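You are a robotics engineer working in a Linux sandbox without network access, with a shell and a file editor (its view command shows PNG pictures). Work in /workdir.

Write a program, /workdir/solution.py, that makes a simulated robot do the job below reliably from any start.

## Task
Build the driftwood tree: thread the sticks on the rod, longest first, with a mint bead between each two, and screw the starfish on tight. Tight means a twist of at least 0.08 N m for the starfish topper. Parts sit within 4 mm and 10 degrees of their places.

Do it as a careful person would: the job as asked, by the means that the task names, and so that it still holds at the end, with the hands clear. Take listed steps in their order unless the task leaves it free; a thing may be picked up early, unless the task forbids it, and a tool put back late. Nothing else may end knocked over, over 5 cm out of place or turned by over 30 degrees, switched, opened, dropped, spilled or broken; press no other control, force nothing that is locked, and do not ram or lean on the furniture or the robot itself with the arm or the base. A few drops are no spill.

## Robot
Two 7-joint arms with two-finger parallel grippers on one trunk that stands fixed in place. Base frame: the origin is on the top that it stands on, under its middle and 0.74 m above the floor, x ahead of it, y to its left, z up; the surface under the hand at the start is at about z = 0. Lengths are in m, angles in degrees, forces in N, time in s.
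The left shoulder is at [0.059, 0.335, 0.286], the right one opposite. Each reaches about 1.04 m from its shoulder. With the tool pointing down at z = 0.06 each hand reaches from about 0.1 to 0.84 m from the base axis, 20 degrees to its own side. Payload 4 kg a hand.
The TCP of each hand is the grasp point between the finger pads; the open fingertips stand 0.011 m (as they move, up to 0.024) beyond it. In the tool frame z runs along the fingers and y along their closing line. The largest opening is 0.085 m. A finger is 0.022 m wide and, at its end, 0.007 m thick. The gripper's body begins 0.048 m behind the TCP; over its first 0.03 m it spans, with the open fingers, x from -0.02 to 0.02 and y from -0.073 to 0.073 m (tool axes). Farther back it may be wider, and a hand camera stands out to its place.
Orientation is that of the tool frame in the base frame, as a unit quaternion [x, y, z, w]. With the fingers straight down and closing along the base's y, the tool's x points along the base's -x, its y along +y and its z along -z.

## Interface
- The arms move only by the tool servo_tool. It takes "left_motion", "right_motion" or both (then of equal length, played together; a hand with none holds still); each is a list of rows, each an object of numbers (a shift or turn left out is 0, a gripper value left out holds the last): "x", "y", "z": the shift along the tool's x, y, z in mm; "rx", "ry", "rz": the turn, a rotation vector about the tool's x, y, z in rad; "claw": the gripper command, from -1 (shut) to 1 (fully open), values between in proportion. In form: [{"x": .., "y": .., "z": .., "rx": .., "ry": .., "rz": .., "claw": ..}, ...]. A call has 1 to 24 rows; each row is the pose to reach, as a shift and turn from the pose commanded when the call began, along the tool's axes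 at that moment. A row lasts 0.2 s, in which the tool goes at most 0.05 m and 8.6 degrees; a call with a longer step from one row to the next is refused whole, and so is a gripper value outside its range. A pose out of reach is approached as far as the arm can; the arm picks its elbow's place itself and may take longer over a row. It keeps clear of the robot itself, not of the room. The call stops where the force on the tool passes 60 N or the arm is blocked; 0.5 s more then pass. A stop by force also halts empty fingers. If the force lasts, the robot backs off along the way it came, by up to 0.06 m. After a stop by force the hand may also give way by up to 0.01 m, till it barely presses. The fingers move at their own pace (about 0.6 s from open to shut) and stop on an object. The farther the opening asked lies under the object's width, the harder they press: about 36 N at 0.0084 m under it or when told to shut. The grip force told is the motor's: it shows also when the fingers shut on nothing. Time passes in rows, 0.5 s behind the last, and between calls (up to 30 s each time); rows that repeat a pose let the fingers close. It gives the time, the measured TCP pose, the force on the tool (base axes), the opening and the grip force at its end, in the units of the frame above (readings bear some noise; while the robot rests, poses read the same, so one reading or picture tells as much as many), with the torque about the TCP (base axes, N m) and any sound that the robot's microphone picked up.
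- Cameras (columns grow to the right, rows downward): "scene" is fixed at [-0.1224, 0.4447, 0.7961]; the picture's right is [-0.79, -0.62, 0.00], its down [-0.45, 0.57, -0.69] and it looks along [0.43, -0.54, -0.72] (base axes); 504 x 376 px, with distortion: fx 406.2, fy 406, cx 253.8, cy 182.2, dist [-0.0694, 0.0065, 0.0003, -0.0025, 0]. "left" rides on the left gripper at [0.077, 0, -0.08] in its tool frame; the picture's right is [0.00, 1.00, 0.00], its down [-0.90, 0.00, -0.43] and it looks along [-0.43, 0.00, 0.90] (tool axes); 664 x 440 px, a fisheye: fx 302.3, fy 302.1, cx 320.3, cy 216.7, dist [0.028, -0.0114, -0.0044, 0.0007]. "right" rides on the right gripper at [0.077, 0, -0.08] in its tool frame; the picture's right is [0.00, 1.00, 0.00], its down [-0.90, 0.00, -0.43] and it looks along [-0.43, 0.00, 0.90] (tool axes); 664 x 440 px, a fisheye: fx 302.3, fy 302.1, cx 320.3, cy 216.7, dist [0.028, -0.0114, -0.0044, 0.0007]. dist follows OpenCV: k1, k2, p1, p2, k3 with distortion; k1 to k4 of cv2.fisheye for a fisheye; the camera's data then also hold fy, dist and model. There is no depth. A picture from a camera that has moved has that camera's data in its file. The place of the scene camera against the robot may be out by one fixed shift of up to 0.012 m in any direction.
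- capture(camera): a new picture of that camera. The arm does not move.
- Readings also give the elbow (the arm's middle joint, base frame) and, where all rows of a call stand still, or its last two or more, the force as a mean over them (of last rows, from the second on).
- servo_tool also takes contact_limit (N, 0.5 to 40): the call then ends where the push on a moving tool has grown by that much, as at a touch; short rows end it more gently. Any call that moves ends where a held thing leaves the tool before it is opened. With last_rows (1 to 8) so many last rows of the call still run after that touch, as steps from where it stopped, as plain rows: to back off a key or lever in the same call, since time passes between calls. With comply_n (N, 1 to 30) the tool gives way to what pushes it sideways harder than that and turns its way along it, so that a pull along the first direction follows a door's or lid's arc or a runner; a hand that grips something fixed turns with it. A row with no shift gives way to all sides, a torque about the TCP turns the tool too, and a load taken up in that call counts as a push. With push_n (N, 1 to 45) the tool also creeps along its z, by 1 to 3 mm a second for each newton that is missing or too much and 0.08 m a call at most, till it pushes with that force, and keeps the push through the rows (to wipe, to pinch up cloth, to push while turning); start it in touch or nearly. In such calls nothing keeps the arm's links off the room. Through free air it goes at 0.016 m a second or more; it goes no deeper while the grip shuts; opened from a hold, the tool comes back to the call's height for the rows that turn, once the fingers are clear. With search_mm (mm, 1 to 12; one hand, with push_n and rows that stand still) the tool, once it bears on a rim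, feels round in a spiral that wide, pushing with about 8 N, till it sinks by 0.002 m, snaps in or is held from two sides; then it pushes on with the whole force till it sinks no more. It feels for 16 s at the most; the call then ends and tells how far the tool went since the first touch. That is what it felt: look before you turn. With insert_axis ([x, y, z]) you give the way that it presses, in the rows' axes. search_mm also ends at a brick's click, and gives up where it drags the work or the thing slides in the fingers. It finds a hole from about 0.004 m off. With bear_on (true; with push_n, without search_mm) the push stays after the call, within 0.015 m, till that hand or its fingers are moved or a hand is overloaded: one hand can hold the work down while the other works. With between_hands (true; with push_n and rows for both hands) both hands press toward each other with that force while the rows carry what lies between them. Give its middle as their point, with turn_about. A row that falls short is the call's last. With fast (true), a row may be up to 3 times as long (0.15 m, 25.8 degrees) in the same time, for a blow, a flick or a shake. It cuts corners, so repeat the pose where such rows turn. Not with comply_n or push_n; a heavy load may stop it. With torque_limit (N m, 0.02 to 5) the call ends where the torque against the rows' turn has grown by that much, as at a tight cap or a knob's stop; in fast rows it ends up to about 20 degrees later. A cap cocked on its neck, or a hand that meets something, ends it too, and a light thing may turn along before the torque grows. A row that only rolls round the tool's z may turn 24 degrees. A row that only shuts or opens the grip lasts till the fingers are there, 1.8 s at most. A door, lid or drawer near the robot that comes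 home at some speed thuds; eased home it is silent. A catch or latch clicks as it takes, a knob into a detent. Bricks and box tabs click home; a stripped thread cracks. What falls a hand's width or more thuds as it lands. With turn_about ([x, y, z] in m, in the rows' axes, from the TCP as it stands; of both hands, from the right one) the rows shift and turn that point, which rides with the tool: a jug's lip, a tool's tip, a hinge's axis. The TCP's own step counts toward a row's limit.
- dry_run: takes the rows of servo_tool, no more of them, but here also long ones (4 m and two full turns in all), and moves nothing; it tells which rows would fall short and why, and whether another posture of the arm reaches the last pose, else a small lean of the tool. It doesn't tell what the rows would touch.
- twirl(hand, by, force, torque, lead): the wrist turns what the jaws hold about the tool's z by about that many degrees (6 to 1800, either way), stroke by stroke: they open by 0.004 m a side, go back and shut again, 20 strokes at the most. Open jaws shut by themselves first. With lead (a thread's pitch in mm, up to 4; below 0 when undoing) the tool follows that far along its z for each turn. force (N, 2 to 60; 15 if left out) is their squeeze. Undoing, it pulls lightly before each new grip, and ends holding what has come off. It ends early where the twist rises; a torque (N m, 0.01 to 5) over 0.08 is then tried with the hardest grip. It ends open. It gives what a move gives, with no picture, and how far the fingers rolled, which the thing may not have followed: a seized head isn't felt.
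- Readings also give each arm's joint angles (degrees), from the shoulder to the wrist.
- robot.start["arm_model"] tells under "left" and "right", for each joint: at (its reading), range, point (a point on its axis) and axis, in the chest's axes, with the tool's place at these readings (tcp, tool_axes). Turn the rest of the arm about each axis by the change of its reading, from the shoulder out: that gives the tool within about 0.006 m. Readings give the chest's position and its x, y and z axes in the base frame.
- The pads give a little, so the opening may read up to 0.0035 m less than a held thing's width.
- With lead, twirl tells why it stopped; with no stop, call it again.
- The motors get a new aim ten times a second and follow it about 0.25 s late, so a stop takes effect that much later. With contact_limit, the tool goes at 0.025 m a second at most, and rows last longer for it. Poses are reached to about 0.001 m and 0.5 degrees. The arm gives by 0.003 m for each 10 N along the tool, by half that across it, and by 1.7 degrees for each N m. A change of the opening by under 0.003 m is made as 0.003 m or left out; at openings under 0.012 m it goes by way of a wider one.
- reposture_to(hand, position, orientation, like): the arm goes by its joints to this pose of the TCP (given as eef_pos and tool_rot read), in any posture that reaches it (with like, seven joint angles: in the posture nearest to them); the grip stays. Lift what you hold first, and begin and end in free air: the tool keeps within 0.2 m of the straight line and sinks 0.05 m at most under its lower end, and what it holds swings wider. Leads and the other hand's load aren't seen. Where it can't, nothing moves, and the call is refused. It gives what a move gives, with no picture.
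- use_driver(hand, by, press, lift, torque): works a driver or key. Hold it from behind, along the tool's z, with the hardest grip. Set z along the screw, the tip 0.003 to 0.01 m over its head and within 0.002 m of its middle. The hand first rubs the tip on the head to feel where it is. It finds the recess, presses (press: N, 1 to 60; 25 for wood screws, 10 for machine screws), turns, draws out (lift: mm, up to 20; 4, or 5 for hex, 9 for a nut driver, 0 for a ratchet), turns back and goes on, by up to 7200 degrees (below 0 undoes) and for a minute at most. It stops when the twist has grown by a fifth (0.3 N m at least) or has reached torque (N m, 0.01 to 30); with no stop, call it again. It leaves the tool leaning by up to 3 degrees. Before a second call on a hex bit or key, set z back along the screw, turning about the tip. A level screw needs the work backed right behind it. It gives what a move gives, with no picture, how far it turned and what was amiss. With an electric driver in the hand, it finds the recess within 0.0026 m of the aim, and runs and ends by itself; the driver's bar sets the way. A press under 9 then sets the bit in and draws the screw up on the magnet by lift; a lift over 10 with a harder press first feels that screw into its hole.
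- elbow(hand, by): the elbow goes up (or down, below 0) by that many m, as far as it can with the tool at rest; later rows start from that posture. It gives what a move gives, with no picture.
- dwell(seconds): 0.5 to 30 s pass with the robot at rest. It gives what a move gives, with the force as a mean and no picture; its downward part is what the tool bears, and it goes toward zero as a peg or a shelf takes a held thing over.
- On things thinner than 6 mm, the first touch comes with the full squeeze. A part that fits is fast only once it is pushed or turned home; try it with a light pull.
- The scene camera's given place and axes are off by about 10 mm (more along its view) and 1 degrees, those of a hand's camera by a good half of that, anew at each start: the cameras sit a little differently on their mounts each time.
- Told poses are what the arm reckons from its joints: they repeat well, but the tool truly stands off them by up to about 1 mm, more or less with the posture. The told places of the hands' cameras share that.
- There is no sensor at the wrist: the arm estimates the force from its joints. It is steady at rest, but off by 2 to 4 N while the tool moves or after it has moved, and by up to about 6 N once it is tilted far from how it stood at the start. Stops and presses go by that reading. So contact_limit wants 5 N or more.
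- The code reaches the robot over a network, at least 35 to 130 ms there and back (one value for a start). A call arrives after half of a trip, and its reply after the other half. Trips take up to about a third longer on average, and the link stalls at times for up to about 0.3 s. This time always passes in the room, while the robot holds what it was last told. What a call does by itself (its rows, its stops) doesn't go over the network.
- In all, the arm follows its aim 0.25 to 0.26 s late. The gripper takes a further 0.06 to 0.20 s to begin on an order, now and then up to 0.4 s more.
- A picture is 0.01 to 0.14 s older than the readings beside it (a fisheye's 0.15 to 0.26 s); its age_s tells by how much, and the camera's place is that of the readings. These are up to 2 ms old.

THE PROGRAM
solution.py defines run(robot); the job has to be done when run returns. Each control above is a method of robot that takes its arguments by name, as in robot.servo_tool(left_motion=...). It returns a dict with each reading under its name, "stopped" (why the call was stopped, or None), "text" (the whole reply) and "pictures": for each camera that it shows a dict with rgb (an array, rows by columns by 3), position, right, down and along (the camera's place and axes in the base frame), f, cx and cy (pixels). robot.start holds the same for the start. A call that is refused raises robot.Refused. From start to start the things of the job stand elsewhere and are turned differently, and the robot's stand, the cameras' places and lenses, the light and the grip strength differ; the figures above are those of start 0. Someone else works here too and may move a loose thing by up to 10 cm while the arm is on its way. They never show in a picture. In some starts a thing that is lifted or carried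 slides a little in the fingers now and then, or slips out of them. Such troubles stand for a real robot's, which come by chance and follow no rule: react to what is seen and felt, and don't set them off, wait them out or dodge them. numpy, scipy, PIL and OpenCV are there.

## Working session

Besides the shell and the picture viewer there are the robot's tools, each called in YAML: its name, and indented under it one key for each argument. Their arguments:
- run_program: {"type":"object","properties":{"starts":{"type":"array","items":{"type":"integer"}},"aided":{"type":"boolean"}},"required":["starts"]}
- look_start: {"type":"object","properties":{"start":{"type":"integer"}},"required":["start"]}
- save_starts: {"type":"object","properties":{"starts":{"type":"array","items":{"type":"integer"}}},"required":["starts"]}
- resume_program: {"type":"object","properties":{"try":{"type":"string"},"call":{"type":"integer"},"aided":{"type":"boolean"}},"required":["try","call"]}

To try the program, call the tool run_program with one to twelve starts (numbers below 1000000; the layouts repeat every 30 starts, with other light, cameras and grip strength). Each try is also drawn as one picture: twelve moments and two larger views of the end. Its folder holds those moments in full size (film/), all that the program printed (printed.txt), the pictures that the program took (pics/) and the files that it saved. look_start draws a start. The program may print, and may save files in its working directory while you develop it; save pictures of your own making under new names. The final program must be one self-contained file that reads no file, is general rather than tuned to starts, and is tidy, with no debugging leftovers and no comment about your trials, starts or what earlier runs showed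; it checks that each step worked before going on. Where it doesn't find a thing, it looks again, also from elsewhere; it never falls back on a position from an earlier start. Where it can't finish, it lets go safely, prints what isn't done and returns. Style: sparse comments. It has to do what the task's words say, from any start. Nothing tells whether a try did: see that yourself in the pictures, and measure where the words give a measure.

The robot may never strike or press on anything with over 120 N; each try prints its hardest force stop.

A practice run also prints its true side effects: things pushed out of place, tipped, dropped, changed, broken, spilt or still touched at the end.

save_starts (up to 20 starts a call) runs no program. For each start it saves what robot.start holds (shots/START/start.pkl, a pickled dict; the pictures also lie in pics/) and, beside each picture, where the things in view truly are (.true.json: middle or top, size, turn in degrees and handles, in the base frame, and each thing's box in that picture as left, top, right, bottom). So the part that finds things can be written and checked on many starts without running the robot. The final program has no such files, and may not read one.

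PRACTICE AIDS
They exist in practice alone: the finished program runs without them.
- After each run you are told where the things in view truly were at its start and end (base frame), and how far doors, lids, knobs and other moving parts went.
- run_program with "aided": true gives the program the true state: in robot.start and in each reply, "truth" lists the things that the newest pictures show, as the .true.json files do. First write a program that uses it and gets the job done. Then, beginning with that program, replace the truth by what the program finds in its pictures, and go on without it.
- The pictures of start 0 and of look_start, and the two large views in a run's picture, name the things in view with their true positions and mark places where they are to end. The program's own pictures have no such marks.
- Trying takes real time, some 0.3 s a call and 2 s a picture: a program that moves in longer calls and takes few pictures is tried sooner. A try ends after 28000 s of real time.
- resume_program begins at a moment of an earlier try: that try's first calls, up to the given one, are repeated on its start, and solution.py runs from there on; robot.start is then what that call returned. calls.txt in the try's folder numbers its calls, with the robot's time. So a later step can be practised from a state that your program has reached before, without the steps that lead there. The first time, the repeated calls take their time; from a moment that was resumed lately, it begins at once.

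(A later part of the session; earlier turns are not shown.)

```bash
cd /workdir && cat src/e_job.py
```

```text
class Grip(NamedTuple):
    """Where a part can be pinched: the closing line, the spot, the width and how far the pads may reach below."""
    line: np.ndarray
    place: np.ndarray
    width: float
    reach: float


@dataclass
class Grasp:
    """A way to take a part. held is the part in the tool frame, bite how far inside their edges the pads touch it."""
    arm: Arm
    part: Part
    held: Part
    width: float
    bite: float

    @property
    def pose(self):
        return self.held.carrier(self.part.centre, self.part.axes)

    def resembles(self, other):
        change = self.pose - other.pose
        return np.linalg.norm(change[:2]) < 0.018 and abs(wrap(change[3], 180)) < 25


def grips(part, middle, anywhere=False):
    x, y, _ = part.axes.T
    if part.kind == "starfish":
        tips = [tip for tip in part.centre + STAR_TIPS @ part.axes.T if tip[2] > ground_under(tip, middle) + 0.003]
        found = [(y, part.centre, part.size[1], 0.022)]
        found += [(unit(a - b), (a + b) / 2, np.linalg.norm(a - b) + 0.003, 0.009)
                  for a, b in itertools.combinations(tips, 2) if anywhere]
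    elif part.kind == "stick":
        offsets = np.linspace(-1, 1, 7) * (part.size[0] / 2 - 0.012) if anywhere else [0]
        found = [(heading(part.yaw + 90), part.centre + offset * x, STICK_WIDTH, 0.007) for offset in offsets]
    else:
        lines = [heading(a) for a in range(0, 180, 15)] if part.upright else [x]
        found = [(line, part.centre, BEAD_WIDTH, 0.01) for line in lines]
    return [Grip(way * line, *more) for line, *more in found for way in (1, -1) if abs(line[2]) < 0.7]


def resting(part, tilt):
    """The part as it rests on level 0 at a pitch and roll."""
    balls, axes = filling(part)[0], turned(0, *tilt)
    return replace(part, centre=UP * (balls[:, 3] - balls[:, :3] @ axes[2]).max(), axes=axes)


def leans_for(part):
    """Leans at which the rod passes the hand while it holds a part at its place."""
    if part.kind == "starfish":
        return (0,)
    depth = ROD_TOP - part.centre[2]
    return (12, 26, 36, 40)[int(depth > 0.05) + int(depth > 0.108):]


def column(pose, height):
    return np.array([shifted(pose, UP * height * share) for share in (0, 0.2, 0.5, 1)])


def merit(gaps, rooms, enough=0.015):
    if gaps.min() < 0.001 or rooms.min() < 0:
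        return -np.inf
    return 2 * min(gaps.min() / enough, 1) + min(rooms.min() / 25, 1)


def ranked(options):
    return sorted((option for option in options if option[0] > -np.inf), key=lambda option: -option[0])


class Planner:
    """Chooses grasps and places."""

    def __init__(self, bench):
        self.bench = bench

    def vantage(self, arm, target, way, heights):
        """A pose whose camera looks down on a target from a side, or None."""
        bench = self.bench
        for height in heights:
            eye = target + height * UP + 0.08 * heading(way)
            poses = np.array([pose_with(CAMERA_AT, eye, yaw, lean)
                              for yaw in range(0, 360, 15) for lean in range(-35, 11, 15)])
            gaps, rooms = bench.leeway(arm, poses, hand_balls(0.085), bench.obstacles() + arm_boxes(bench.other(arm)))
            aim = tool_axes(poses) @ CAMERA_AXES[:, 2] @ unit(target - eye)
            usable = (gaps > 0.025) & (rooms > 5) & (aim > 0.88)
            if usable.any():
                scores = 10 * aim + np.minimum(rooms / 25, 1) - abs(wrap(poses[:, 3] - arm.pose[3])) / 200
                return poses[usable][scores[usable].argmax()]
        return None

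    def grasp(self, arm, part, grip, lean, aside=0.0):
        """The hand on a grip, with its pads' lowest corner just clear of what the part rests on."""
        line, place, width, reach = grip
        slope = np.degrees(np.arcsin(line[2]))
        give = 5 if part.kind == "starfish" else 15
        tool = turned(bearing(line) - 90, 0, slope - np.clip(slope, -give, give)) @ turned(0, -lean) @ FINGERS_DOWN
        place = place - UP * width / 2 * (abs(line[2]) - abs(tool[2, 1]))
        ground = part.bottom[2] if part.sure else ground_under(place, self.bench.middle)
        reach = np.clip(place[2] - ground - 0.0013 - (width / 2 + 0.007) * abs(tool[2, 1]), 0.005, reach)
        sin, cos = np.sin(np.radians(abs(lean))), np.cos(np.radians(lean))
        least_bite = 0.002 if part.kind == "stick" else 0.0035
        x = max(0.0, PAD_HALF - (reach - least_bite * cos) / (sin + 1e-9)) + aside
        bite = (reach - (PAD_HALF - x) * sin) / cos
        pad = [x if lean >= 0 else -x, 0, finger_tip(width) - bite]
        return Grasp(arm, part, part.in_tool(pose_from(place - tool @ pad, tool)), width, min(bite, PAD_HALF - abs(x)))

    def at_part(self, grasp, boxes):
        bench, part = self.bench, grasp.part
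        if ground_under(part.centre, bench.middle) < BOARD_TOP:
            boxes = boxes + [bench.board()]
        poses = column(grasp.pose, HOVER)
        gaps, rooms = bench.leeway(grasp.arm, poses, hand_balls(grasp.width + SLACK), boxes + part.prongs)
        if gaps.min() > 0:
            lifted = box_gaps(part.balls + np.pad(poses[:, :3] - poses[0, :3], ((0, 0), (0, 1)))[:, None], boxes)
            if lifted.min() < min(lifted[0], 0) - 0.004:
                return -np.inf
        own_side = grasp.arm.side * (part.centre[1] - bench.middle[1]) > 0
        failures = sum(grasp.resembles(miss) for miss in bench.misses)
        return merit(gaps, rooms) + 0.5 * own_side - 0.7 * failures

    def at_rod(self, goal, boxes):
        """For each arm and lean, how good the hand's headings are that set a part in its place."""
        scores = {}
        for arm, lean, grip in itertools.product(self.bench.arms, leans_for(goal), grips(goal, self.bench.middle)):
            grasp = self.grasp(arm, goal, grip, lean)
            poses = column(grasp.pose, ROD_TOP + 0.02 - goal.bottom[2])
            score = merit(*self.bench.leeway(arm, poses, hand_balls(grasp.width + SLACK), boxes), enough=0.03)
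            scores.setdefault((arm, lean), []).append((score - lean / 100, grasp.pose[3]))
        return scores

    def threadings(self, part, endings, boxes):
        """Ways to bring an upright part onto the rod: merit, grasp and the hand's heading there."""
        for ((arm, lean), ends), grip in itertools.product(endings.items(), grips(part, self.bench.middle)):
            grasp = self.grasp(arm, part, grip, lean)
            yaw = grasp.pose[3]
            score, end = max((score - abs(wrap(end - yaw)) / 300, end) for score, end in ends)
            yield score + self.at_part(grasp, boxes), grasp, end

    def shifts(self, part, boxes, leans=range(-60, 51, 5), asides=(-0.006, -0.003, 0, 0.003, 0.006)):
        """Ways to set a part down elsewhere, upright if possible: merit, grasp and the tilt that it will rest at."""
        rests = [(tilt, resting(part, tilt)) for tilt in ([UPRIGHT] if part.sure else RESTS[part.kind])]
        pinches = grips(part, self.bench.middle, anywhere=True)
        for arm, grip, lean, aside in itertools.product(self.bench.arms, pinches, leans, asides):
            grasp = self.grasp(arm, part, grip, lean, aside)
            if grasp.bite < 0.0019:
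                continue
            balls = hand_balls(grasp.width)
            score = self.at_part(grasp, boxes) + 300 * min(grasp.bite, 0.007) - abs(grasp.pose[4:]) @ [0.01, 0.02]
            score -= 15 * np.linalg.norm(grip.place - part.centre) * (part.kind == "stick")
            for tilt, rest in rests:
                up = grasp.held.axes @ rest.axes[2]
                heights = rest.centre[2] + (balls[:, :3] - grasp.held.centre) @ up - balls[:, 3]
                _, sideways, down = -up
                topples = part.kind == "starfish" and rest.upright and heights.min() < 0.002
                if down > 0.4 and heights[balls[:, 2] < -0.06].min() > 0.008 and not topples:
                    awkward = 4 * (1 - down) ** 2 + abs(sideways) - 400 * min(heights.min(), 0)
                    yield score - awkward - 4 * (not rest.upright), grasp, tilt

    def best_threading(self, parts, goal):
        bench = self.bench
        endings = self.at_rod(goal, bench.surroundings(parts[0]))
        return ranked(option for part in parts for option in
                      self.threadings(part, endings, bench.obstacles(part, finished=goal.kind == "starfish")))[:1]

    def best_shift(self, parts):
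        options = [option for part in parts for option in self.shifts(part, self.bench.obstacles(part))]
        unlike = {}
        for _, grasp, tilt in ranked(options):
            unlike.setdefault((grasp.arm, tilt, *np.round(grasp.pose[3:] / 20)), (grasp, tilt))
        for grasp, tilt in list(unlike.values())[:40]:
            if self.resting_place(grasp.arm, grasp.held, grasp.width, tilt, grasp.part):
                return grasp, tilt
        return None

    def best_turn(self, stick, turn):
        """The best way to turn a stick on the rod by one of its ends: merit, arm and the hand's poses."""
        bench, options = self.bench, []
        yaws = stick.yaw + np.linspace(0, turn, 16)
        swept = box_gaps(np.array([replace(stick, axes=turned(yaw)).balls for yaw in yaws]), bench.surroundings())
        if swept.min() < min(swept[0], 0):
            return []
        pad, balls = [0, 0, finger_tip(STICK_WIDTH) - 0.007], hand_balls(2 * STICK_WIDTH)
        choices = itertools.product(bench.arms, (0, 180), (0, 180), (0, 0.007, 0.014), range(-45, 46, 15))
        for arm, end, facing, inset, lean in choices:
            radius = stick.size[0] / 2 - inset
            arc = np.array([pose_with(pad, stick.centre + radius * heading(a), a + facing, lean) for a in yaws + end])
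            ways_in = [bench.drawn_back(arc[i], height) for i in (0, -1) for height in np.linspace(0, HOVER, 8)]
            score = merit(*bench.leeway(arm, np.r_[arc, ways_in], balls, bench.obstacles(stick)), enough=0.008)
            options.append((score + 40 * inset - abs(lean) / 100, arm, arc))
        return ranked(options)[:1]

    def access(self, part, boxes):
        """A rough measure of how well a hand can get at a part; minus infinity if none can."""
        options = self.shifts(part, boxes, range(-45, 46, 15), (-0.006, 0, 0.006))
        return max((score for score, _, _ in options), default=-np.inf)

    def swings(self, part):
        """Turns of the whole stack that let a hand get at a part under it, each with its merit."""
        stack = self.bench.stack
        for turn in (40, -40, 70, -70) if stack else ():
            boxes = self.bench.obstacles(part, *stack) + [padded(replace(p, axes=turned(p.yaw + turn))) for p in stack]
            yield self.access(part, boxes) - abs(turn) / 100, turn

    def within_reach(self, part, *without):
        return self.access(part, self.bench.obstacles(part, *without)) > -np.inf

    def blockers(self, part):
        """The loose parts without any one of which a hand could get at this one, if need be after a swing."""
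        near = [other for other in self.bench.loose if 0 < np.linalg.norm(other.centre - part.centre) < 0.12]
        return ([other for other in near if self.within_reach(part, other)]
                or [other for other in near if self.within_reach(part, other, *self.bench.stack)])

    def resting_place(self, arm, held, width, tilt, instead_of=None):
        """The held part on a free spot of the board from where it can be taken further, or None."""
        bench = self.bench
        boxes, later = (bench.obstacles(instead_of, finished=finished) for finished in (False, held.kind == "starfish"))
        hand_rooms = [(part.centre + 0.1 * UP, turned(part.yaw), (0.06, 0.16 if part.kind == "stick" else 0.06, 0.14))
                      for part in bench.loose if part is not instead_of]
        spots = grid([*bench.middle, BOARD_TOP], 0.1, 0.28, 0.02).reshape(-1, 3) + resting(held, tilt).centre
        hand, options = hand_balls(width + SLACK), []
        for axes in (turned(yaw, *tilt) for yaw in range(0, 360, 15)):
            balls = replace(held, centre=np.zeros(3), axes=axes).balls + np.pad(spots, ((0, 0), (0, 1)))[:, None]
            poses = held.carrier(np.zeros(3), axes) + np.pad(spots, ((0, 0), (0, 3)))
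            free = box_gaps(balls, later + hand_rooms)
            usable = (free > 0.008) & (joint_room(arm_posture(arm.side, poses)[2]) > 0)
            if usable.any():
                gaps, rooms = np.min([bench.leeway(arm, poses[usable] + [0, 0, lift, 0, 0, 0], hand, boxes)
                                      for lift in (0, HOVER)], 0)
                scores = np.clip([free[usable] / 0.06, gaps / 0.02, rooms / 15], 0, 1).prod(0)
                options += [(score, place, axes) for score, place in zip(scores, spots[usable]) if score > 0.04]
        np.random.default_rng(0).shuffle(options)
        goal = next(part for part in bench.places[bench.built:] if part.size == held.size)
        endings = self.at_rod(goal, [bench.leaflet])
        places = []
        for score, place, axes in ranked(options)[:300]:
            part = replace(held, centre=place, axes=axes, sure=False)
            if part.upright:
                onward = self.threadings(part, endings, later)
            else:
                onward = self.shifts(part, boxes, (-45, 45), (0,))
            places += [(2 * score + option[0], part) for option in ranked(onward)[:1]]
            if len(places) == (24 if part.upright else 120):
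                break
        return ranked(places)[0][1] if places else None


class Job:
    def __init__(self, robot):
        self.link = Link(robot)
        self.arms = [Arm(self.link, name) for name in SIDES]
        self.bench = Bench(self.arms)
        self.planner = Planner(self.bench)
        self.rounds = 0

    # Looking

    def look(self, arm):
        return arm.look().balance(self.bench.middle)

    def find_bench(self):
        for arm in self.arms:
            x, y, z = arm.pose[:3]
            arm.line(np.array([x, y, max(z, 0.35), 15 * arm.side, 0, 0]))
        for x, y, z in ((0.33, 0.22, 0.36), (0.36, 0.17, 0.42), (0.3, 0.27, 0.44)):
            views = []
            for arm in self.arms:
                arm.line(np.array([x, y * arm.side, z, 90 * arm.side, -25, 0]))
                arm.raise_elbow(np.inf)
                views.append(arm.look())
            feet = [foot for foot in map(find_foot, views) if foot is not None]
            if feet:
                self.bench.middle = np.mean(feet, 0)[:2]
                views = [view.balance(self.bench.middle) for view in views]
                self.bench.leaflet = find_leaflet(views, self.bench.middle)
                if self.bench.leaflet:
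                    return views
        raise Trouble("the slate foot or the leaflet is nowhere to be seen")

    def circle_rod(self, arm, height):
        self.clear_for(arm)
        views = []
        for yaw, lean, way in ((70, -15, -90), (110, -25, 0), (140, -8, 180), (190, -15, 90)):
            place = np.r_[self.bench.middle, ROD_TOP + height] + 0.015 * heading(way * arm.side)
< truncated lines 285-321 >
...k(views)

    def look_at_tree(self):
        arm = min(self.arms, key=lambda arm: abs(arm.pose[1] - self.bench.middle[1]))
        views = self.survey(arm, self.bench.places[-2].centre, (0, 45, 135, 180, 225, 315), (0.15, 0.2, 0.25))
        if len(views) > 2:
            self.measure_fan(views)
        else:
            self.look_round()

    def looks(self, views, kind, *but):
        """Each view with a mask of the known things that could hide such a part or pass for one."""
        bench = self.bench
        boxes = [padded(part) for part in bench.loose if part.sure] + bench.tree(*but) + bench.fixtures()
        if kind == "stick":
            boxes += [bench.leaflet, block(*bench.middle + LABEL_AT, *LABEL_SIZE, 0, BOARD_TOP)]
        return [(view, view.clear_of(boxes) * (1 - view.glare * (kind == "stick"))) for view in views]

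    def take_stock(self, views):
        """Finds the loose parts: by their holes, else where they were, else by their colour."""
        bench = self.bench
        seen = parts_with_holes(views, bench.middle)
        covered = [part for part in bench.loose
                   if part.sure and part.kind == "stick" and any(shows(view, part) for view in views)]
        missing, bench.loose = bench.places[bench.built:], []
        for part in seen + covered:
            taken = [other.box for other in bench.loose if part in seen] + bench.tree() + [bench.leaflet]
            wanted = [goal for goal in missing if goal.size == part.size]
            if wanted and not bench.doubted(part) and box_gaps(np.r_[part.centre, 0.004][None, None], taken)[0] > 0:
                bench.loose.append(part)
                missing.remove(wanted[0])
        if bench.stack:
            self.measure_fan(views)
        for goal in {goal.kind: goal for goal in reversed(missing)}.values():
            looks = self.looks(views, goal.kind)
            part = spot(goal, looks, bench.middle, bench.leaflet)
            if part:
                part, misfit = outline(part, looks, bench.middle)
                bench.loose.append(replace(part, sure=part.sure and misfit < 0.35 and not bench.doubted(part)))
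        TRACE("stock", self)

    def measure_fan(self, views):
        sticks, places = self.bench.stack[::2], self.bench.places[:self.bench.built:2]
        for stick, yaw in zip(sticks, fan_seen(places, self.looks(views, "stick", *sticks))):
            stick.axes = turned(yaw)
        TRACE("fan", self)

    def inspect(self, part):
        """Measures from close by how a part lies that is not sure."""
        bench = self.bench
        ways, heights = np.arange(45, 405, 90) + 20 * self.rounds, (0.2, 0.27, 0.34)
        arm = max(self.arms, key=lambda arm: arm.side * part.centre[1] + sum(
            self.planner.vantage(arm, part.centre, way, heights) is not None for way in ways))
        views = self.survey(arm, part.centre, ways, heights)
        found, misfit = outline(part, self.looks(views, part.kind), bench.middle)
        if misfit > 0.8:
            raise Trouble(f"the {part.kind} can't be made out")
        part.centre, part.axes, part.sure = found.centre, found.axes, found.sure
        TRACE("inspected", self, arm, part)

    def find_again(self, arm, part):
        view = self.look(arm)
        if part.kind == "starfish" or not part.sure:
            look = (view, view.unhidden) if part.sure else self.looks([view], part.kind)[0]
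            found, misfit = fit_outline(part, [sight_of(part, *look)], guesses=[[1, 1, 1]], placing=lambda x: (
                part.centre + np.r_[x[:2], 0] / 1000, turned(x[2]) @ part.axes))
            TRACE("note", self, "misfit", round(misfit, 2), np.round(1000 * (found.centre - part.centre), 1))
            near = [found] if misfit < (1.5 if part.kind == "stick" else 0.8) else []
        else:
            near = flat_parts(view, self.bench.middle, part.centre[:2], 0.02, 0.02, part.size[0])
        near = [found for found in near
                if found.kind == part.kind and np.linalg.norm(found.centre - part.centre) < 0.01]
        if not near:
            raise Trouble(f"the {part.kind} is no longer where it was")
        if part.sure:
            part.centre, part.axes = near[0].centre, turned(wrap(near[0].yaw - part.yaw, 180)) @ part.axes
        TRACE("found", self, arm, part)

    # Moving

    def park(self, arm):
        goal = self.bench.parking(arm)
        if np.linalg.norm(arm.pose[:3] - goal[:3]) > 0.02:
            self.bench.travel(arm, goal)
            arm.raise_elbow(np.inf)

    def clear_for(self, arm):
        self.park(self.bench.other(arm))

    def pick(self, grasp):
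        arm, part = grasp.arm, grasp.part
        self.clear_for(arm)
        hover = shifted(grasp.pose, UP * HOVER)
        arm.open(grasp.width + SLACK)
        self.bench.travel(arm, hover)
        self.bench.misses.append(grasp)
        self.find_again(arm, part)
        try:
            arm.lower(grasp.pose, ((0.02, 0.008, 12), (0.005, 0.004, 8), (0, 0.0015, 8)))
            if arm.pose[2] > grasp.pose[2] + 0.004:
                raise Trouble(f"the fingers met something beside the {part.kind}")
            if part.sure and not still_there(self.look(arm), part, self.bench.obstacles(part)):
                raise Trouble(f"the {part.kind} is not between the fingers")
            held = part.in_tool(arm.pose)
            arm.shut()
            TRACE("note", self, "shut", arm.width, np.round(1000 * (arm.pose - grasp.pose)[:3], 1))
            if abs(arm.width - grasp.width) > (0.006 if part.sure or part.kind == "starfish" else grasp.width - 0.01):
                arm.open(grasp.width + SLACK)
                raise Trouble(f"the fingers missed the {part.kind}")
            arm.load = replace(grasp.held, centre=held.centre * [1, 0, 1] + grasp.held.centre * [0, 1, 0])
            self.bench.loose.remove(part)
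            self.bench.misses.clear()
        finally:
            arm.line(hover, stride=0.015)
        TRACE("held", self, arm)
        arm.check_grip()

    def put_down(self, arm, tilt=UPRIGHT):
        """Sets the load on a free spot; a stick held on edge is set aslant, so that it tips flat."""
        on_edge = arm.load.kind == "stick" and arm.width < (STICK_WIDTH + STICK_HEIGHT) / 2 - 0.002
        part = self.planner.resting_place(arm, arm.load, arm.width, (0, 38) if on_edge else tilt)
        if part is None:
            raise Trouble(f"there is no room for the {arm.load.kind}")
        goal = arm.load.carrier(part.centre, part.axes)
        self.bench.travel(arm, shifted(goal, UP * HOVER))
        arm.lower(goal, ((0.012, 0.005, 10), (-0.008, 0.001, 6)))
        TRACE("put", self, arm)
        arm.let_go()
        if on_edge:
            arm.line(shifted(arm.pose, -0.028 * tool_axes(goal)[:, 2]), stride=0.004)
        arm.line(shifted(arm.pose, UP * HOVER), stride=0.015)

    # Building

    def make_handy(self, goal):
        """Plans how a part gets to its place; if need be, it is first set down somewhere else."""
        for _ in range(TRIES):
            parts = [part for part in self.bench.loose if part.size == goal.size]
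            if not parts:
                raise Trouble(f"the next {goal.kind} is not in view")
            unsure = [part for part in parts if not part.sure]
            if unsure and not any(part.sure and self.planner.within_reach(part) for part in parts):
                parts = unsure[:1]
                self.inspect(parts[0])
            parts = [part for part in parts if part.sure] or parts
            plans = self.planner.best_threading(parts, goal) if parts[0].sure else []
            if plans:
                return plans[0]
            if not (self.shift(parts) or self.uncover(parts[0]) or self.shift(self.planner.blockers(parts[0]))):
                break
            self.look_round()
        raise Trouble(f"no hand can bring the {goal.kind} to the rod")

    def shift(self, parts):
        """Sets one of the parts down in a better place, if a hand can."""
        plan = self.planner.best_shift(parts)
        if plan:
            grasp, tilt = plan
            TRACE("note", self, "RESCUE", grasp.part.kind, grasp.part.size[0], grasp.arm.name, np.round(grasp.pose[3:]), round(grasp.width, 3), "tilt", tilt)
            self.pick(grasp)
            self.put_down(grasp.arm, tilt)
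        return bool(plan)

    def turn_stick(self, stick, turn):
        """Turns a stick on the rod by one of its ends, if a hand can. What lies on it turns along."""
        plans = self.planner.best_turn(stick, turn)
        for _, arm, arc in plans:
            TRACE("note", self, "TURN", arm.name, np.round(arc[0] * [1000, 1000, 1000, 1, 1, 1]), turn)
            self.clear_for(arm)
            arm.open(2 * STICK_WIDTH)
            self.bench.travel(arm, self.bench.drawn_back(arc[0], HOVER))
            if not arm.line(arc[0], stride=0.004, contact_limit=8):
                arm.shut()
                arm.follow(arc, contact_limit=15)
                TRACE("note", self, "turned", arm.width, self.link.state["stopped"], arm.reading("wrist_force"))
                arm.open(2 * STICK_WIDTH)
            arm.line(self.bench.drawn_back(arm.pose, HOVER), stride=0.015)
        return bool(plans)

    def uncover(self, part):
        near = np.linalg.norm(part.centre[:2] - self.bench.middle) < (STICK_LENGTHS[0] + part.size[0]) / 2 + 0.02
        return near and any(self.turn_stick(self.bench.stack[0], turn) for _, turn in ranked(self.planner.swings(part)))

    def straighten(self):
        """Turns the sticks on the rod back to their places, from the bottom up."""
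        bench = self.bench
        fallen = any(part.kind == "stick" and not part.sure for part in bench.loose)
        for limit in np.linspace(FAN_TOLERANCE - 2.5, FAN_TOLERANCE - 0.5, TRIES):
            if fallen or not bench.askew(limit) or not self.turn_stick(*bench.askew(limit)[0]):
                return
            self.look_at_tree()

    def bring_to_rod(self):
        """Holds the next part over the rod. Returns the arm and its pose with the part in place."""
        self.straighten()
        goal = self.bench.places[self.bench.built]
        _, grasp, yaw = self.make_handy(goal)
        TRACE("note", self, "PLAN", self.bench.built, grasp.part.kind, grasp.arm.name, np.round([*grasp.pose[3:5], yaw]), self.link.state["time"])
        arm, axes = grasp.arm, turned(yaw - grasp.pose[3]) @ grasp.part.axes
        self.pick(grasp)
        home = arm.load.carrier(np.r_[arm.rod, goal.centre[2]], axes)
        try:
            self.bench.travel(arm, shifted(home, UP * (ROD_TOP + 0.02 - goal.bottom[2])))
        except Trouble:
            # What slips right over the rod may well be on it.
            if not arm.slipped or np.linalg.norm(arm.pose[:2] - home[:2]) > 0.008:
                raise
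        TRACE("held", self, arm)
        return arm, home

    def add_layer(self):
        arm, home = self.bring_to_rod()
        kind, width = arm.load.kind, arm.width
        depth = ROD_TOP - arm.load.in_room(home).bottom[2]
        seat = home.copy()
        try:
            for _ in range(6):
                if arm.slipped and not arm.regain([shifted(seat, UP * (depth - STUD)), seat], width):
                    arm.load = None
                    raise Trouble(f"the {kind} slipped out of the fingers")
                stopped = arm.lower(seat, ((depth + 0.006, 0.003, 8), (depth - STUD - 0.005, 0.0015, 6),
                                           (0.008, 0.008, 10), (-0.008, 0.001, 6)))
                TRACE("note", self, "lowered", "tip %.1f seat %.1f" % (1000 * (arm.pose[2] - home[2] - depth), 1000 * (arm.pose[2] - home[2])), arm.reading("wrist_force"))
                if arm.slipped:
                    continue
                if not stopped or arm.pose[2] < seat[2] + 0.005:
                    break
                arm.feel_for_hole(6)
                seat[:2] = arm.pose[:2]
                TRACE("note", self, "search", np.round((arm.pose[:3] - home[:3] - UP * depth) @ turned(home[3]) * 1000, 1), arm.reading("wrist_force"))
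                if np.linalg.norm(seat - home) > 0.009:
                    raise Trouble(f"the {kind} missed the rod")
            TRACE("held", self, arm)
            if abs(arm.pose[2] - home[2]) > 0.007:
                raise Trouble(f"the {kind} did not come to rest at its height")
            arm.let_go()
            self.bench.stack.append(self.bench.places[self.bench.built])
        finally:
            arm.line(shifted(seat, UP * (depth + 0.02)))

    def top_off(self):
        self.make_handy(self.bench.places[-1])
        self.look_at_tree()
        arm, home = self.bring_to_rod()
        try:
            arm.seat_starfish(home)
            arm.load = None
            arm.tighten()
            self.bench.stack.append(replace(self.bench.places[-1], axes=turned(arm.pose[3])))
        finally:
            if arm.load is None:
                arm.open(0.08)
            arm.line(shifted(arm.pose, UP * HOVER))

    def insist(self, step):
        """Does a step; after a trouble it frees the hands, looks round and begins the step anew."""
        for tries_left in reversed(range(TRIES)):
            try:
                if tries_left < TRIES - 1:
                    self.free_hands()
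                    self.look_round()
                return step()
            except Trouble as trouble:
                TRACE("note", self, "TROUBLE", trouble)
                if not tries_left:
                    raise
                print(f"Starting this step again, because {trouble}.")

    def free_hands(self):
        for arm in self.arms:
            if arm.load is not None:
                arm.shut()
                if not arm.slipped:
                    self.put_down(arm)
            arm.load = None

    def build(self):
        bench = self.bench
        # The starfish must not stand where the branches will cover it.
        self.insist(lambda: self.make_handy(bench.places[-1]))
        while bench.built < len(bench.places) - 1:
            self.insist(self.add_layer)
        self.insist(self.top_off)

    def run(self):
        try:
            self.get_bearings()
            self.build()
            print("The tree is built and the starfish is tight.")
            for stick, turn in self.bench.askew(FAN_TOLERANCE):
                print(f"Not done: the {1000 * stick.size[0]:.0f} mm stick is still turned by {abs(turn):.0f} degrees.")
        except Trouble as trouble:
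            layers = 2 * len(STICK_LENGTHS) - 1
            print(f"Not done: {layers - self.bench.built} of {layers} sticks and beads, and the starfish,",
                  f"because {trouble}.")
        if self.bench.leaflet is not None:
            for step in (self.free_hands, *(functools.partial(self.park, arm) for arm in self.arms)):
                with contextlib.suppress(Trouble):
                    step()


def run(robot):
    Job(robot).run()
```

```bash
cd /workdir && cat src/a_geom.py src/c_arm.py src/d_bench.py
```

```text
"""Builds the driftwood tree: sticks and beads onto the rod, then the starfish."""
import contextlib
import functools
import itertools
import time
from dataclasses import dataclass, replace
from typing import NamedTuple

import cv2
import numpy as np
from scipy.optimize import least_squares
from scipy.spatial.transform import Rotation

# The kit, in metres. FAN is each stick's turn in the leaflet's view from above.
BOARD_SIZE, BOARD_TOP = (0.26, 0.68), 0.012
FOOT_SIZE, FOOT_TOP, ROD_TOP = 0.11, 0.052, 0.218
STICK_LENGTHS = (0.190, 0.165, 0.140, 0.115, 0.090, 0.065)
STICK_WIDTH, STICK_HEIGHT = 0.025, 0.013
BEAD_WIDTH, BEAD_HEIGHT = 0.022, 0.016
BEAD_SIZE = (BEAD_WIDTH, BEAD_WIDTH, BEAD_HEIGHT)
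HOLE, STUD, PITCH = 0.008, 0.0105, 0.001  # STUD is the length of the rod's thinner, threaded end
THREAD_TURN = 2053  # degrees from setting the starfish on until it is tight
STAR_SIZE = (0.054, 0.016, 0.064)
STAR_HUB = np.array([0, 0, 0.0036])
STAR_ARMS = np.array([[np.sin(a), 0, np.cos(a)] for a in np.radians(range(0, 360, 72))])
STAR_TIPS = STAR_HUB + 0.027 * STAR_ARMS
SOCKET_AT = np.array([0, 0, -0.025])
PEG_AT, PEG_TOP = np.array([0.06, -0.115]), 0.02
LABEL_AT, LABEL_SIZE = np.array([-0.117, 0]), (0.022, 0.12)
LEAFLET_LEAN = 27
FAN, FAN_TOLERANCE = (8, -24, 20, -10, 28, -6), 10
UPRIGHT = (0, 0)  # pitch and roll, as in RESTS: the ways in which a part can rest on the board
RESTS = {"stick": [UPRIGHT],
         "bead": [UPRIGHT, (0, 180), (0, 90), (0, -90)],
         "starfish": [UPRIGHT, (12, 93), (-12, 93), (12, -93), (-12, -93)]}

# The robot. A pose is x, y, z of the TCP, then yaw (the heading from the camera
# to the fingers), lean (above 0 the camera is low) and roll, in degrees.
SIDES = {"left": 1, "right": -1}
UPPER_ARM, FOREARM, HAND = 0.4208, 0.3143, 0.3095
PAD_HALF, SLACK, HOVER = 0.011, 0.014, 0.07
CAMERA_AT = np.array([0.077, 0.0, -0.08])
REACH = np.array([1, 1, 1, 0.003, 0.004, 0.004])  # about how far the hand sweeps per unit of a pose
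CAMERA_AXES = Rotation.from_euler("xyz", [-25.5, 0, 90], degrees=True).as_matrix()
UP = np.array([0.0, 0.0, 1.0])
FINGERS_DOWN = np.diag([-1.0, 1.0, -1.0])
STROKE_ENDS = {"left": 30, "right": 135}  # the yaw at which a half turn of the starfish ends
TIGHT = 0.45  # N m; the arm's own estimate wavers by up to 0.3 while it turns
WIND_UP = 15  # degrees that the pads give under that twist
TRIES = 8


class Trouble(Exception):
    """A step did not work."""


def wrap(angle, period=360.0):
    return (angle + period / 2) % period - period / 2


def unit(v):
    return v / np.linalg.norm(v, axis=-1, keepdims=True)


def heading(yaw):
    return np.array([np.cos(np.radians(yaw)), np.sin(np.radians(yaw)), 0.0])


def bearing(v):
    return float(np.degrees(np.arctan2(v[1], v[0])))


def turned(yaw, pitch=0.0, roll=0.0):
    return Rotation.from_euler("ZYX", [yaw, pitch, roll], degrees=True).as_matrix()


def tool_axes(pose):
    angles = np.asarray(pose, float)[..., 3:] * [1, -1, 1]
    return Rotation.from_euler("ZYX", angles, degrees=True).as_matrix() @ FINGERS_DOWN


def pose_from(position, axes):
    angles = Rotation.from_matrix(axes @ FINGERS_DOWN).as_euler("ZYX", degrees=True)
    return np.r_[position, angles * [1, -1, 1]]


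def pose_with(tool_point, place, yaw, lean, roll=0.0):
    """The pose that brings a point of the tool to a place."""
    pose = np.r_[place, yaw, lean, roll].astype(float)
    pose[:3] -= tool_axes(pose) @ tool_point
    return pose


def shifted(pose, by):
    return np.r_[pose[:3] + by, pose[3:]]


def finger_tip(width):
    return np.sqrt(0.057 ** 2 - (width / 2 - 0.006) ** 2) - 0.033


def hand_balls(width):
    """Balls (x, y, z, radius) that cover the hand, in the tool frame."""
    half, tip = 500 * width, 1000 * finger_tip(width)
    balls = [(-43, 0, -104, 25), (86, -9, -103, 20), (86, 9, -103, 20), (55, 0, -112, 14)]
    balls += [(58, y, -155, 28) for y in (-22, 22)]
    balls += [(0, y, z, 22) for y in (-28, 0, 28) for z in (-68, -90)]
    balls += [(0, 0, z, 47) for z in (-130, -170, -215, -260, -310)]
    for s in (1, -1):
        balls += [(x, s * (half + 3.5), tip - 3.5, 4) for x in (-8, 0, 8)]
        balls += [(x, s * (half + 7), tip - back, 7.5) for x in (-5, 5) for back in (12, 23, 35)]
        for x in (-7, 7):
            balls += [(x, s * (half + 12), tip - 49, 10), (x, s * (half + 25), tip - 52, 10),
                      (x, s * (38 + 0.55 * half), tip - 70, 11), (x, s * (53 + 0.25 * half), -70, 12)]
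    return np.array(balls) / 1000


def shoulder_of(side):
    return np.array([0.06, 0.33 * side, 0.2858])


def arm_posture(side, poses):
    """Elbow, wrist and joint angles for each pose, with the elbow up."""
    axes = tool_axes(poses)
    shoulder = shoulder_of(side)
    wrist = poses[:, :3] - HAND * axes[:, :, 2]
    span = np.linalg.norm(wrist - shoulder, axis=1, keepdims=True)
    out = (wrist - shoulder) / span
    hinge = unit(np.cross(UP, out))
    along = np.minimum((UPPER_ARM ** 2 - FOREARM ** 2 + span ** 2) / (2 * span * UPPER_ARM), 1)
    upper = along * out + np.sqrt(1 - along ** 2) * np.cross(out, hinge)
    elbow = shoulder + UPPER_ARM * upper
    fore = unit(wrist - elbow)
    t = np.stack([np.cross(hinge, fore), hinge, fore], 1) @ axes
    joints = [-side * np.arctan2(out[:, 1], out[:, 0]),
              np.arctan2((upper * np.cross(hinge, UP)).sum(1), upper[:, 2]),
              np.zeros(len(poses)),
              np.arccos(np.clip((upper * fore).sum(1), -1, 1)),
              side * np.arctan2(t[:, 1, 2], t[:, 0, 2]),
              np.arccos(np.clip(t[:, 2, 2], -1, 1)),
              side * np.arctan2(-t[:, 2, 1], t[:, 2, 0])]
    return elbow, wrist, np.degrees(joints).T


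def joint_room(joints):
    """How far postures are from the ends of a comfortable range, in degrees."""
    j = abs(joints.T)
    return np.min([88 - j[0], 2 * (joints[:, 1] + 34), 3 * (141 - j[3]), j[3] - 35,
                   155 - j[4], 2 * (j[5] - 10), 114 - j[5], 135 - j[6]], 0)


def box_gaps(balls, boxes):
    """The least gap between each set of balls (sets, balls, 4) and the boxes (centre, axes, size)."""
    gaps = np.full(len(balls), np.inf)
    for centre, axes, size in boxes:
        over = abs((balls[..., :3] - centre) @ axes) - np.asarray(size) / 2
        gap = np.linalg.norm(np.maximum(over, 0), axis=-1) + np.minimum(over.max(-1), 0)
        gaps = np.minimum(gaps, (gap - balls[..., 3]).min(-1))
    return gaps


class Link:
    """The robot and its newest readings."""

    def __init__(self, robot):
        self.robot = robot
        self.state = robot.start

    def call(self, control, **arguments):
        try:
            self.state = getattr(self.robot, control)(**arguments)
        except self.robot.Refused as refusal:
            raise Trouble(f"{control} was refused: {refusal}") from refusal
        return self.state


def steps(start, goal, stride, swing=6.5):
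    """Poses from start (left out) to goal, at most a stride and a swing apart."""
    change = goal - start
    count = int(max(1, np.ceil(np.linalg.norm(change[:3]) / stride), np.ceil(np.linalg.norm(change[3:]) / swing)))
    return start + change * np.arange(1, count + 1)[:, None] / count


class Arm:
    def __init__(self, link, name):
        self.link, self.name, self.side = link, name, SIDES[name]
        self.mount = np.zeros(6)
        self.board_tone = np.zeros(3)
        self.slate_tone = None
        self.rod = None
        self.load = None

    def reading(self, key):
        return np.array(self.link.state[f"{self.name}_{key}"], float)

    @property
    def pose(self):
        return pose_from(self.reading("eef_pos"), Rotation.from_quat(self.reading("tool_rot")).as_matrix())

    @property
    def width(self):
        return float(self.reading("width"))

    def servo(self, rows, **options):
        """Plays rows and returns why they were stopped, or None."""
        return self.link.call("servo_tool", **{f"{self.name}_motion": rows}, **options)["stopped"]

    def follow(self, poses, **options):
        for batch in np.array_split(poses, -(-len(poses) // 24)):
            here = self.pose
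            axes = tool_axes(here)
            shifts = 1000 * (batch[:, :3] - here[:3]) @ axes
            turns = Rotation.from_matrix(axes.T @ tool_axes(batch)).as_rotvec()
            rows = [dict(zip(("x", "y", "z", "rx", "ry", "rz"), row)) for row in np.c_[shifts, turns].tolist()]
            stopped = self.servo(rows, **options)
            if stopped:
                return stopped
        return None

    def line(self, goal, stride=0.03, **options):
        here = self.pose
        return self.follow(steps(here, np.r_[goal[:3], here[3:] + wrap(goal[3:] - here[3:])], stride), **options)

    def lower(self, pose, stages):
        """Goes down to heights over a pose, each with its stride and contact limit. Tells if it was stopped."""
        return any(self.line(shifted(pose, UP * height), stride, contact_limit=limit)
                   for height, stride, limit in stages if self.pose[2] > pose[2] + height)

    def feel_for_hole(self, reach):
        self.servo([{}] * 3, push_n=5, search_mm=reach, insert_axis=(-UP @ tool_axes(self.pose)).tolist())

    def touch(self, pose, height):
        """Comes down on a pose from a height over it. Returns the hand's z where it is stopped."""
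        if height:
            self.line(shifted(self.pose, UP * max(0, pose[2] + height - self.pose[2])))
            self.line(shifted(pose, UP * height), stride=0.003, contact_limit=8)
        self.lower(pose, [(-0.012, 0.0008, 6)])
        self.check_grip()
        return self.pose[2]

    def screw(self, angle, stride, twist=TIGHT):
        """Turns clockwise about the rod. Tells if the twist stopped it."""
        axis = np.r_[self.rod - self.pose[:2], 0] @ tool_axes(self.pose)
        angles = np.linspace(0, angle, round(angle / stride) + 1)[1:]
        stopped = self.servo([{"rz": np.radians(a), "z": 1000 * PITCH * a / 360} for a in angles],
                             torque_limit=twist, turn_about=axis.tolist())
        if stopped and "torque" not in stopped:
            raise Trouble(f"the {self.name} hand was stopped: {stopped}")
        return bool(stopped)

    @property
    def slipped(self):
        return self.width < 0.008 or "left the tool" in (self.link.state["stopped"] or "")

    def check_grip(self):
        if self.slipped:
            kind, self.load = self.load.kind, None
            raise Trouble(f"the {kind} slipped out of the fingers")

    def let_go(self):
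        self.open(self.width + SLACK)
        self.load = None

    def raise_elbow(self, gap):
        """Undoes the elbow's sideways drift, if the gap round the hand allows for its swaying meanwhile."""
        pose = self.pose
        joints = arm_posture(self.side, pose[None])[2][0]
        drift = abs(self.reading("joint angles") - joints).max()
        if drift > 16 and gap > 0.007 + (drift / 280) ** 2:
            with contextlib.suppress(Trouble):
                self.link.call("reposture_to", hand=self.name, position=pose[:3].tolist(),
                               orientation=self.reading("tool_rot").tolist(), like=joints.tolist())

    def open(self, width):
        self.servo([{"claw": float(min(1.0, width / 0.0425 - 1))}])

    def shut(self):
        self.servo([{"claw": -1.0}] * 2)

    def look(self):
        time.sleep(0.5)
        return View(self.link.robot.capture(camera=self.name)["pictures"][self.name], self)

    def regain(self, seats, width):
        """Feels down the rod for a part that left the fingers over it."""
        for seat in seats:
            if self.pose[2] > seat[2] - 0.004:
                self.open(0.06)
                self.lower(seat, ((0.008, 0.008, 10), (0, 0.001, 6)))
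                self.open(width - 0.009)
                if self.width > width - 0.004:
                    return True
        return False

    def seat_starfish(self, home):
        """Brings the socket over the rod's end: it then sits lower than it does on its rim."""
        self.check_grip()
        rim = self.touch(shifted(home, 0.0055 * tool_axes(home)[:, 1]), 0.009)
        sunk = rim - self.touch(home, 0.009)
        TRACE("note", self.link.robot.job, "rim %.1f sunk %.1f" % (1000 * (rim - home[2]), 1000 * sunk))
        for _ in range(2):
            if sunk < 0.002:
                self.feel_for_hole(6)
                TRACE("note", self.link.robot.job, "search", np.round((self.pose[:3] - [*home[:2], rim]) @ turned(home[3]) * 1000, 1), self.reading("wrist_force"))
                sunk = rim - self.touch(self.pose, 0)
                TRACE("note", self.link.robot.job, "sunk %.1f" % (1000 * sunk))
        TRACE("held", self.link.robot.job, self)
        if not 0.002 <= sunk < 0.0055:
            raise Trouble("the starfish did not go onto the rod")

    def tighten(self):
        """Gives the starfish half turns, slowly near the thread's end, until its twist keeps stopping the hand."""
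        turn, stops = 0, 0
        while stops < (2 if turn > THREAD_TURN - 25 else 4):
            if turn > 360 * STUD / PITCH:
                raise Trouble("the starfish turns without getting tight")
            yaw = self.pose[3]
            room, free = wrap(yaw - STROKE_ENDS[self.name] - 90) + 90, THREAD_TURN - 45 - turn
            if room < 15 and not stops:
                self.open(0.08)
                self.follow(steps(self.pose, np.r_[self.rod, self.pose[2], yaw + 180, 0, 0], 0.01, 7.6))
                self.shut()
                if abs(self.width - STAR_SIZE[1]) > 0.004:
                    raise Trouble("the starfish did not stay on the rod")
                continue
            angle, stride = (min(room + 45, 72), 3) if stops or free < 10 else (min(room, free, 180), 7.5)
            stops = stops + 1 if self.screw(max(angle, 10), stride) else 0
            turn += wrap(yaw - self.pose[3] - 90) + 90
            TRACE("note", self.link.robot.job, "stroke", round(turn), stops, np.round(self.pose * [1000, 1000, 1000, 1, 1, 1], 1), self.reading("wrist_force"), self.reading("torque")[2], self.reading("joint angles")[6], [(t["centre"][2], t["yaw"]) for t in self.link.state.get("truth", []) if "star" in t["name"]])
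        if turn < 0.7 * THREAD_TURN:
            raise Trouble("the starfish jams above the top stick")
        to_front = THREAD_TURN + WIND_UP - turn
        if 3 < to_front < 45:
            self.screw(to_front, 3, twist=2 * TIGHT)
            TRACE("note", self.link.robot.job, "stroke last", to_front, self.link.state["stopped"], self.reading("torque")[2], [(t["centre"][2], t["yaw"]) for t in self.link.state.get("truth", []) if "star" in t["name"]])


def limb_box(a, b, width):
    along = unit(b - a)
    across = unit(np.cross(along, [0.3, 1.0, 0.1]))
    axes = np.c_[along, across, np.cross(along, across)]
    return (a + b) / 2, axes, (np.linalg.norm(b - a) + width, width, width)


def arm_boxes(arm):
    pose, elbow = arm.pose, arm.reading("elbow")
    axes = tool_axes(pose)
    return [(pose[:3] + axes @ [0, 0, -0.03], axes, (0.04, 0.15, 0.11)),
            (pose[:3] + axes @ [0.025, 0, -0.21], axes, (0.17, 0.11, 0.26)),
            limb_box(elbow, pose[:3] - HAND * axes[:, 2], 0.14), limb_box(elbow, shoulder_of(arm.side), 0.14)]


def block(x, y, size_x, size_y, bottom, top):
    return np.array([x, y, (bottom + top) / 2]), np.eye(3), (size_x, size_y, top - bottom)


def padded(part):
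    return part.centre, part.axes, np.add(part.size, [0.008, 0.012, 0.004])


class Bench:
    """What stands where, and the arms' ways between those things."""

    def __init__(self, arms):
        self.arms = arms
        self.middle = None
        self.leaflet = None
        self.loose = []
        self.misses = []  # the grasps that have failed since the last one that worked
        self.stack = []  # the parts on the rod

    @property
    def built(self):
        return len(self.stack)

    @property
    def places(self):
        """Where the parts go, from the bottom up. The starfish is set on so that it faces front once tight."""
        parts, seat = [], FOOT_TOP
        for length, fan in zip(STICK_LENGTHS, FAN):
            layers = [("bead", BEAD_SIZE), ("stick", (length, STICK_WIDTH, STICK_HEIGHT))]
            for kind, size in layers if parts else layers[1:]:
                parts.append(Part(kind, np.r_[self.middle, seat + size[2] / 2], turned(90 + fan), size))
                seat += size[2]
        top = np.r_[self.middle, ROD_TOP + STAR_SIZE[2] / 2]
        return parts + [Part("starfish", top, turned(90 + THREAD_TURN), STAR_SIZE)]

    def askew(self, limit):
        """The sticks on the rod that are turned too far from their places, each with the turn back."""
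        turns = [(stick, wrap(90 + fan - stick.yaw, 180)) for stick, fan in zip(self.stack[::2], FAN)]
        return [(stick, turn) for stick, turn in turns if abs(turn) > limit]

    def doubted(self, part):
        return any(np.linalg.norm(miss.part.centre[:2] - part.centre[:2]) < 0.015 for miss in self.misses)

    def drawn_back(self, pose, height, slant=0.7):
        """A pose lifted up and away from the tree."""
        return shifted(pose, height * (UP + slant * heading(bearing(pose[:2] - self.middle))))

    def board(self):
        return block(*self.middle, *BOARD_SIZE, 0, BOARD_TOP)

    def ground(self):
        return [block(0.3, 0, 3, 3, -0.5, 0), self.board()]

    def tree(self, *but, finished=False):
        layers = self.places[:-1] if finished else self.stack
        return [block(*self.middle, 0.008, 0.008, 0, ROD_TOP)] + [padded(part) for part in layers if part not in but]

    def foot(self):
        return [block(*self.middle, FOOT_SIZE, FOOT_SIZE, 0, FOOT_TOP),
                block(*self.middle, FOOT_SIZE + 0.014, FOOT_SIZE + 0.014, 0, BOARD_TOP + 0.01)]

    def fixtures(self):
        """The peg on the board, the limits of the work space and the robot's stand."""
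        x, y = self.middle
        return [block(*self.middle + PEG_AT, 0.008, 0.008, 0, PEG_TOP),
                block(x + 0.86, y, 1, 3, 0, 2), block(x, y - 1.14, 3, 1, 0, 2),
                block(0, 0, 0.09, 0.09, 0, 1), block(0, 0, 0.18, 0.12, 0, 0.12),
                block(0.06, 0.33, 0.1, 0.1, 0, 0.3), block(0.06, -0.33, 0.1, 0.1, 0, 0.3)]

    def surroundings(self, *but):
        return [part.box for part in self.loose if part not in but] + [self.leaflet] + self.fixtures()

    def obstacles(self, *but, finished=False):
        return self.foot() + self.tree(*but, finished=finished) + self.surroundings(*but)

    def other(self, arm):
        return self.arms[0] if arm is self.arms[1] else self.arms[1]

    def parking(self, arm):
        return np.array([0.38, self.middle[1] + 0.45 * arm.side, 0.26, 90 * arm.side, 0, 0])

    def leeway(self, arm, poses, balls, boxes):
        """For each pose, the gap to the boxes (behind the fingers, also to the ground) and the room in the joints."""
        boxes = boxes + [block(*self.parking(self.other(arm))[:2], 0.15, 0.22, 0.23, 0.65)]
        elbow, wrist, joints = arm_posture(arm.side, poses)
        hand = poses[:, None, :3] + balls[:, :3] @ tool_axes(poses).transpose(0, 2, 1)
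        limbs = [elbow + t * (wrist - elbow) for t in (0, 0.25, 0.5, 0.75)] + [(2 * elbow + shoulder_of(arm.side)) / 3]
        centres = np.concatenate([hand, np.stack(limbs, 1)], 1)
        radii = np.broadcast_to(np.r_[balls[:, 3], [0.055] * len(limbs)][:, None], centres.shape[:2] + (1,))
        placed = np.concatenate([centres, radii], 2)
        body = placed[:, np.flatnonzero(balls[:, 2] < -0.06)]
        return np.minimum(box_gaps(placed, boxes), box_gaps(body, self.ground())), joint_room(joints)

    def clearance(self, arm, poses):
        """The leeway of the hand as it is, with its load, from everything."""
        balls = hand_balls(arm.width)
        if arm.load is not None:
            balls = np.r_[balls, arm.load.balls]
        return self.leeway(arm, poses, balls, self.ground() + self.obstacles() + arm_boxes(self.other(arm)))

    def route(self, arm, goal):
        """Corners of a clear way from where the hand is to the goal."""
        start = arm.pose
        gaps, rooms = self.clearance(arm, np.array([start, goal]))

        def clear(corners):
            poses = np.concatenate([steps(a, b, 0.012, 3.0) for a, b in zip(corners, corners[1:])])
            if joint_room(arm_posture(arm.side, poses)[2]).min() < min(0, rooms.min()) - 1:
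                return False
            gone = np.cumsum(np.linalg.norm(np.diff(poses, axis=0, prepend=[start]) * REACH, axis=1))
            wanted = np.minimum(gaps[0] + 0.15 * gone, gaps[1] + 0.15 * (gone[-1] - gone)) - 0.004
            return (self.clearance(arm, poses)[0] >= np.minimum(wanted, 0.018)).all()

        def length(corners):
            return np.linalg.norm(np.diff(corners, axis=0) * REACH, axis=1).sum()

        turn = wrap(goal[3] - start[3])
        ends = [np.r_[goal[:3], start[3] + t, goal[4:]] for t in (turn, turn - np.copysign(360, turn))]
        scatter = np.random.default_rng(0)
        for slant, spread in itertools.product((0, 0.7), (0, 0.3, 0.6, 1, 1, 1)):
            ways = []
            for end in ends:
                ways.append([start, end])
                for lift in (0, 0.03, 0.07) if spread == 0 else scatter.uniform(-0.15, 0.15, 60):
                    height = max(start[2], end[2]) + lift
                    up, over = (self.drawn_back(p, max(0, height - p[2]), slant) for p in (start, end))
                    detour = scatter.normal([0.04, 0, 0.06, 0, 0, 0], [0.09, 0.12, 0.08, 25, 22, 0])
                    via = (up + over) / 2 + spread * detour
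                    ways += [[start, up, via, over, end], [start, up, via, end], [start, via, over, end]]
            for way in sorted(ways, key=length):
                if clear(way):
                    return way
        raise Trouble(f"the {arm.name} hand has no clear way")

    def travel(self, arm, goal):
        """Goes to a pose in stages, short enough to keep the elbow in its place."""
        way = self.route(arm, goal)
        stride = 0.04 if arm.load is None else 0.025
        legs = [steps(a, b, stride) for a, b in zip(way, way[1:]) if not np.allclose(a, b)]
        poses = np.concatenate(legs + [way[-1:]])
        swing = np.cumsum(abs(np.diff(arm_posture(arm.side, np.r_[way[:1], poses])[2], axis=0)).max(1))
        stages = swing * np.ceil(swing[-1] / 40) // (swing[-1] + 1)
        for stage in np.unique(stages):
            arm.raise_elbow(self.clearance(arm, arm.pose[None])[0][0])
            stopped = arm.follow(poses[stages == stage])
            if arm.load is not None and arm.slipped:
                raise Trouble(f"the {arm.load.kind} slipped out of the fingers")
            if stopped:
                raise Trouble(f"the {arm.name} hand was stopped: {stopped}")
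        if np.linalg.norm(arm.pose[:3] - goal[:3]) > 0.008:
            raise Trouble(f"the {arm.name} hand fell short")
```

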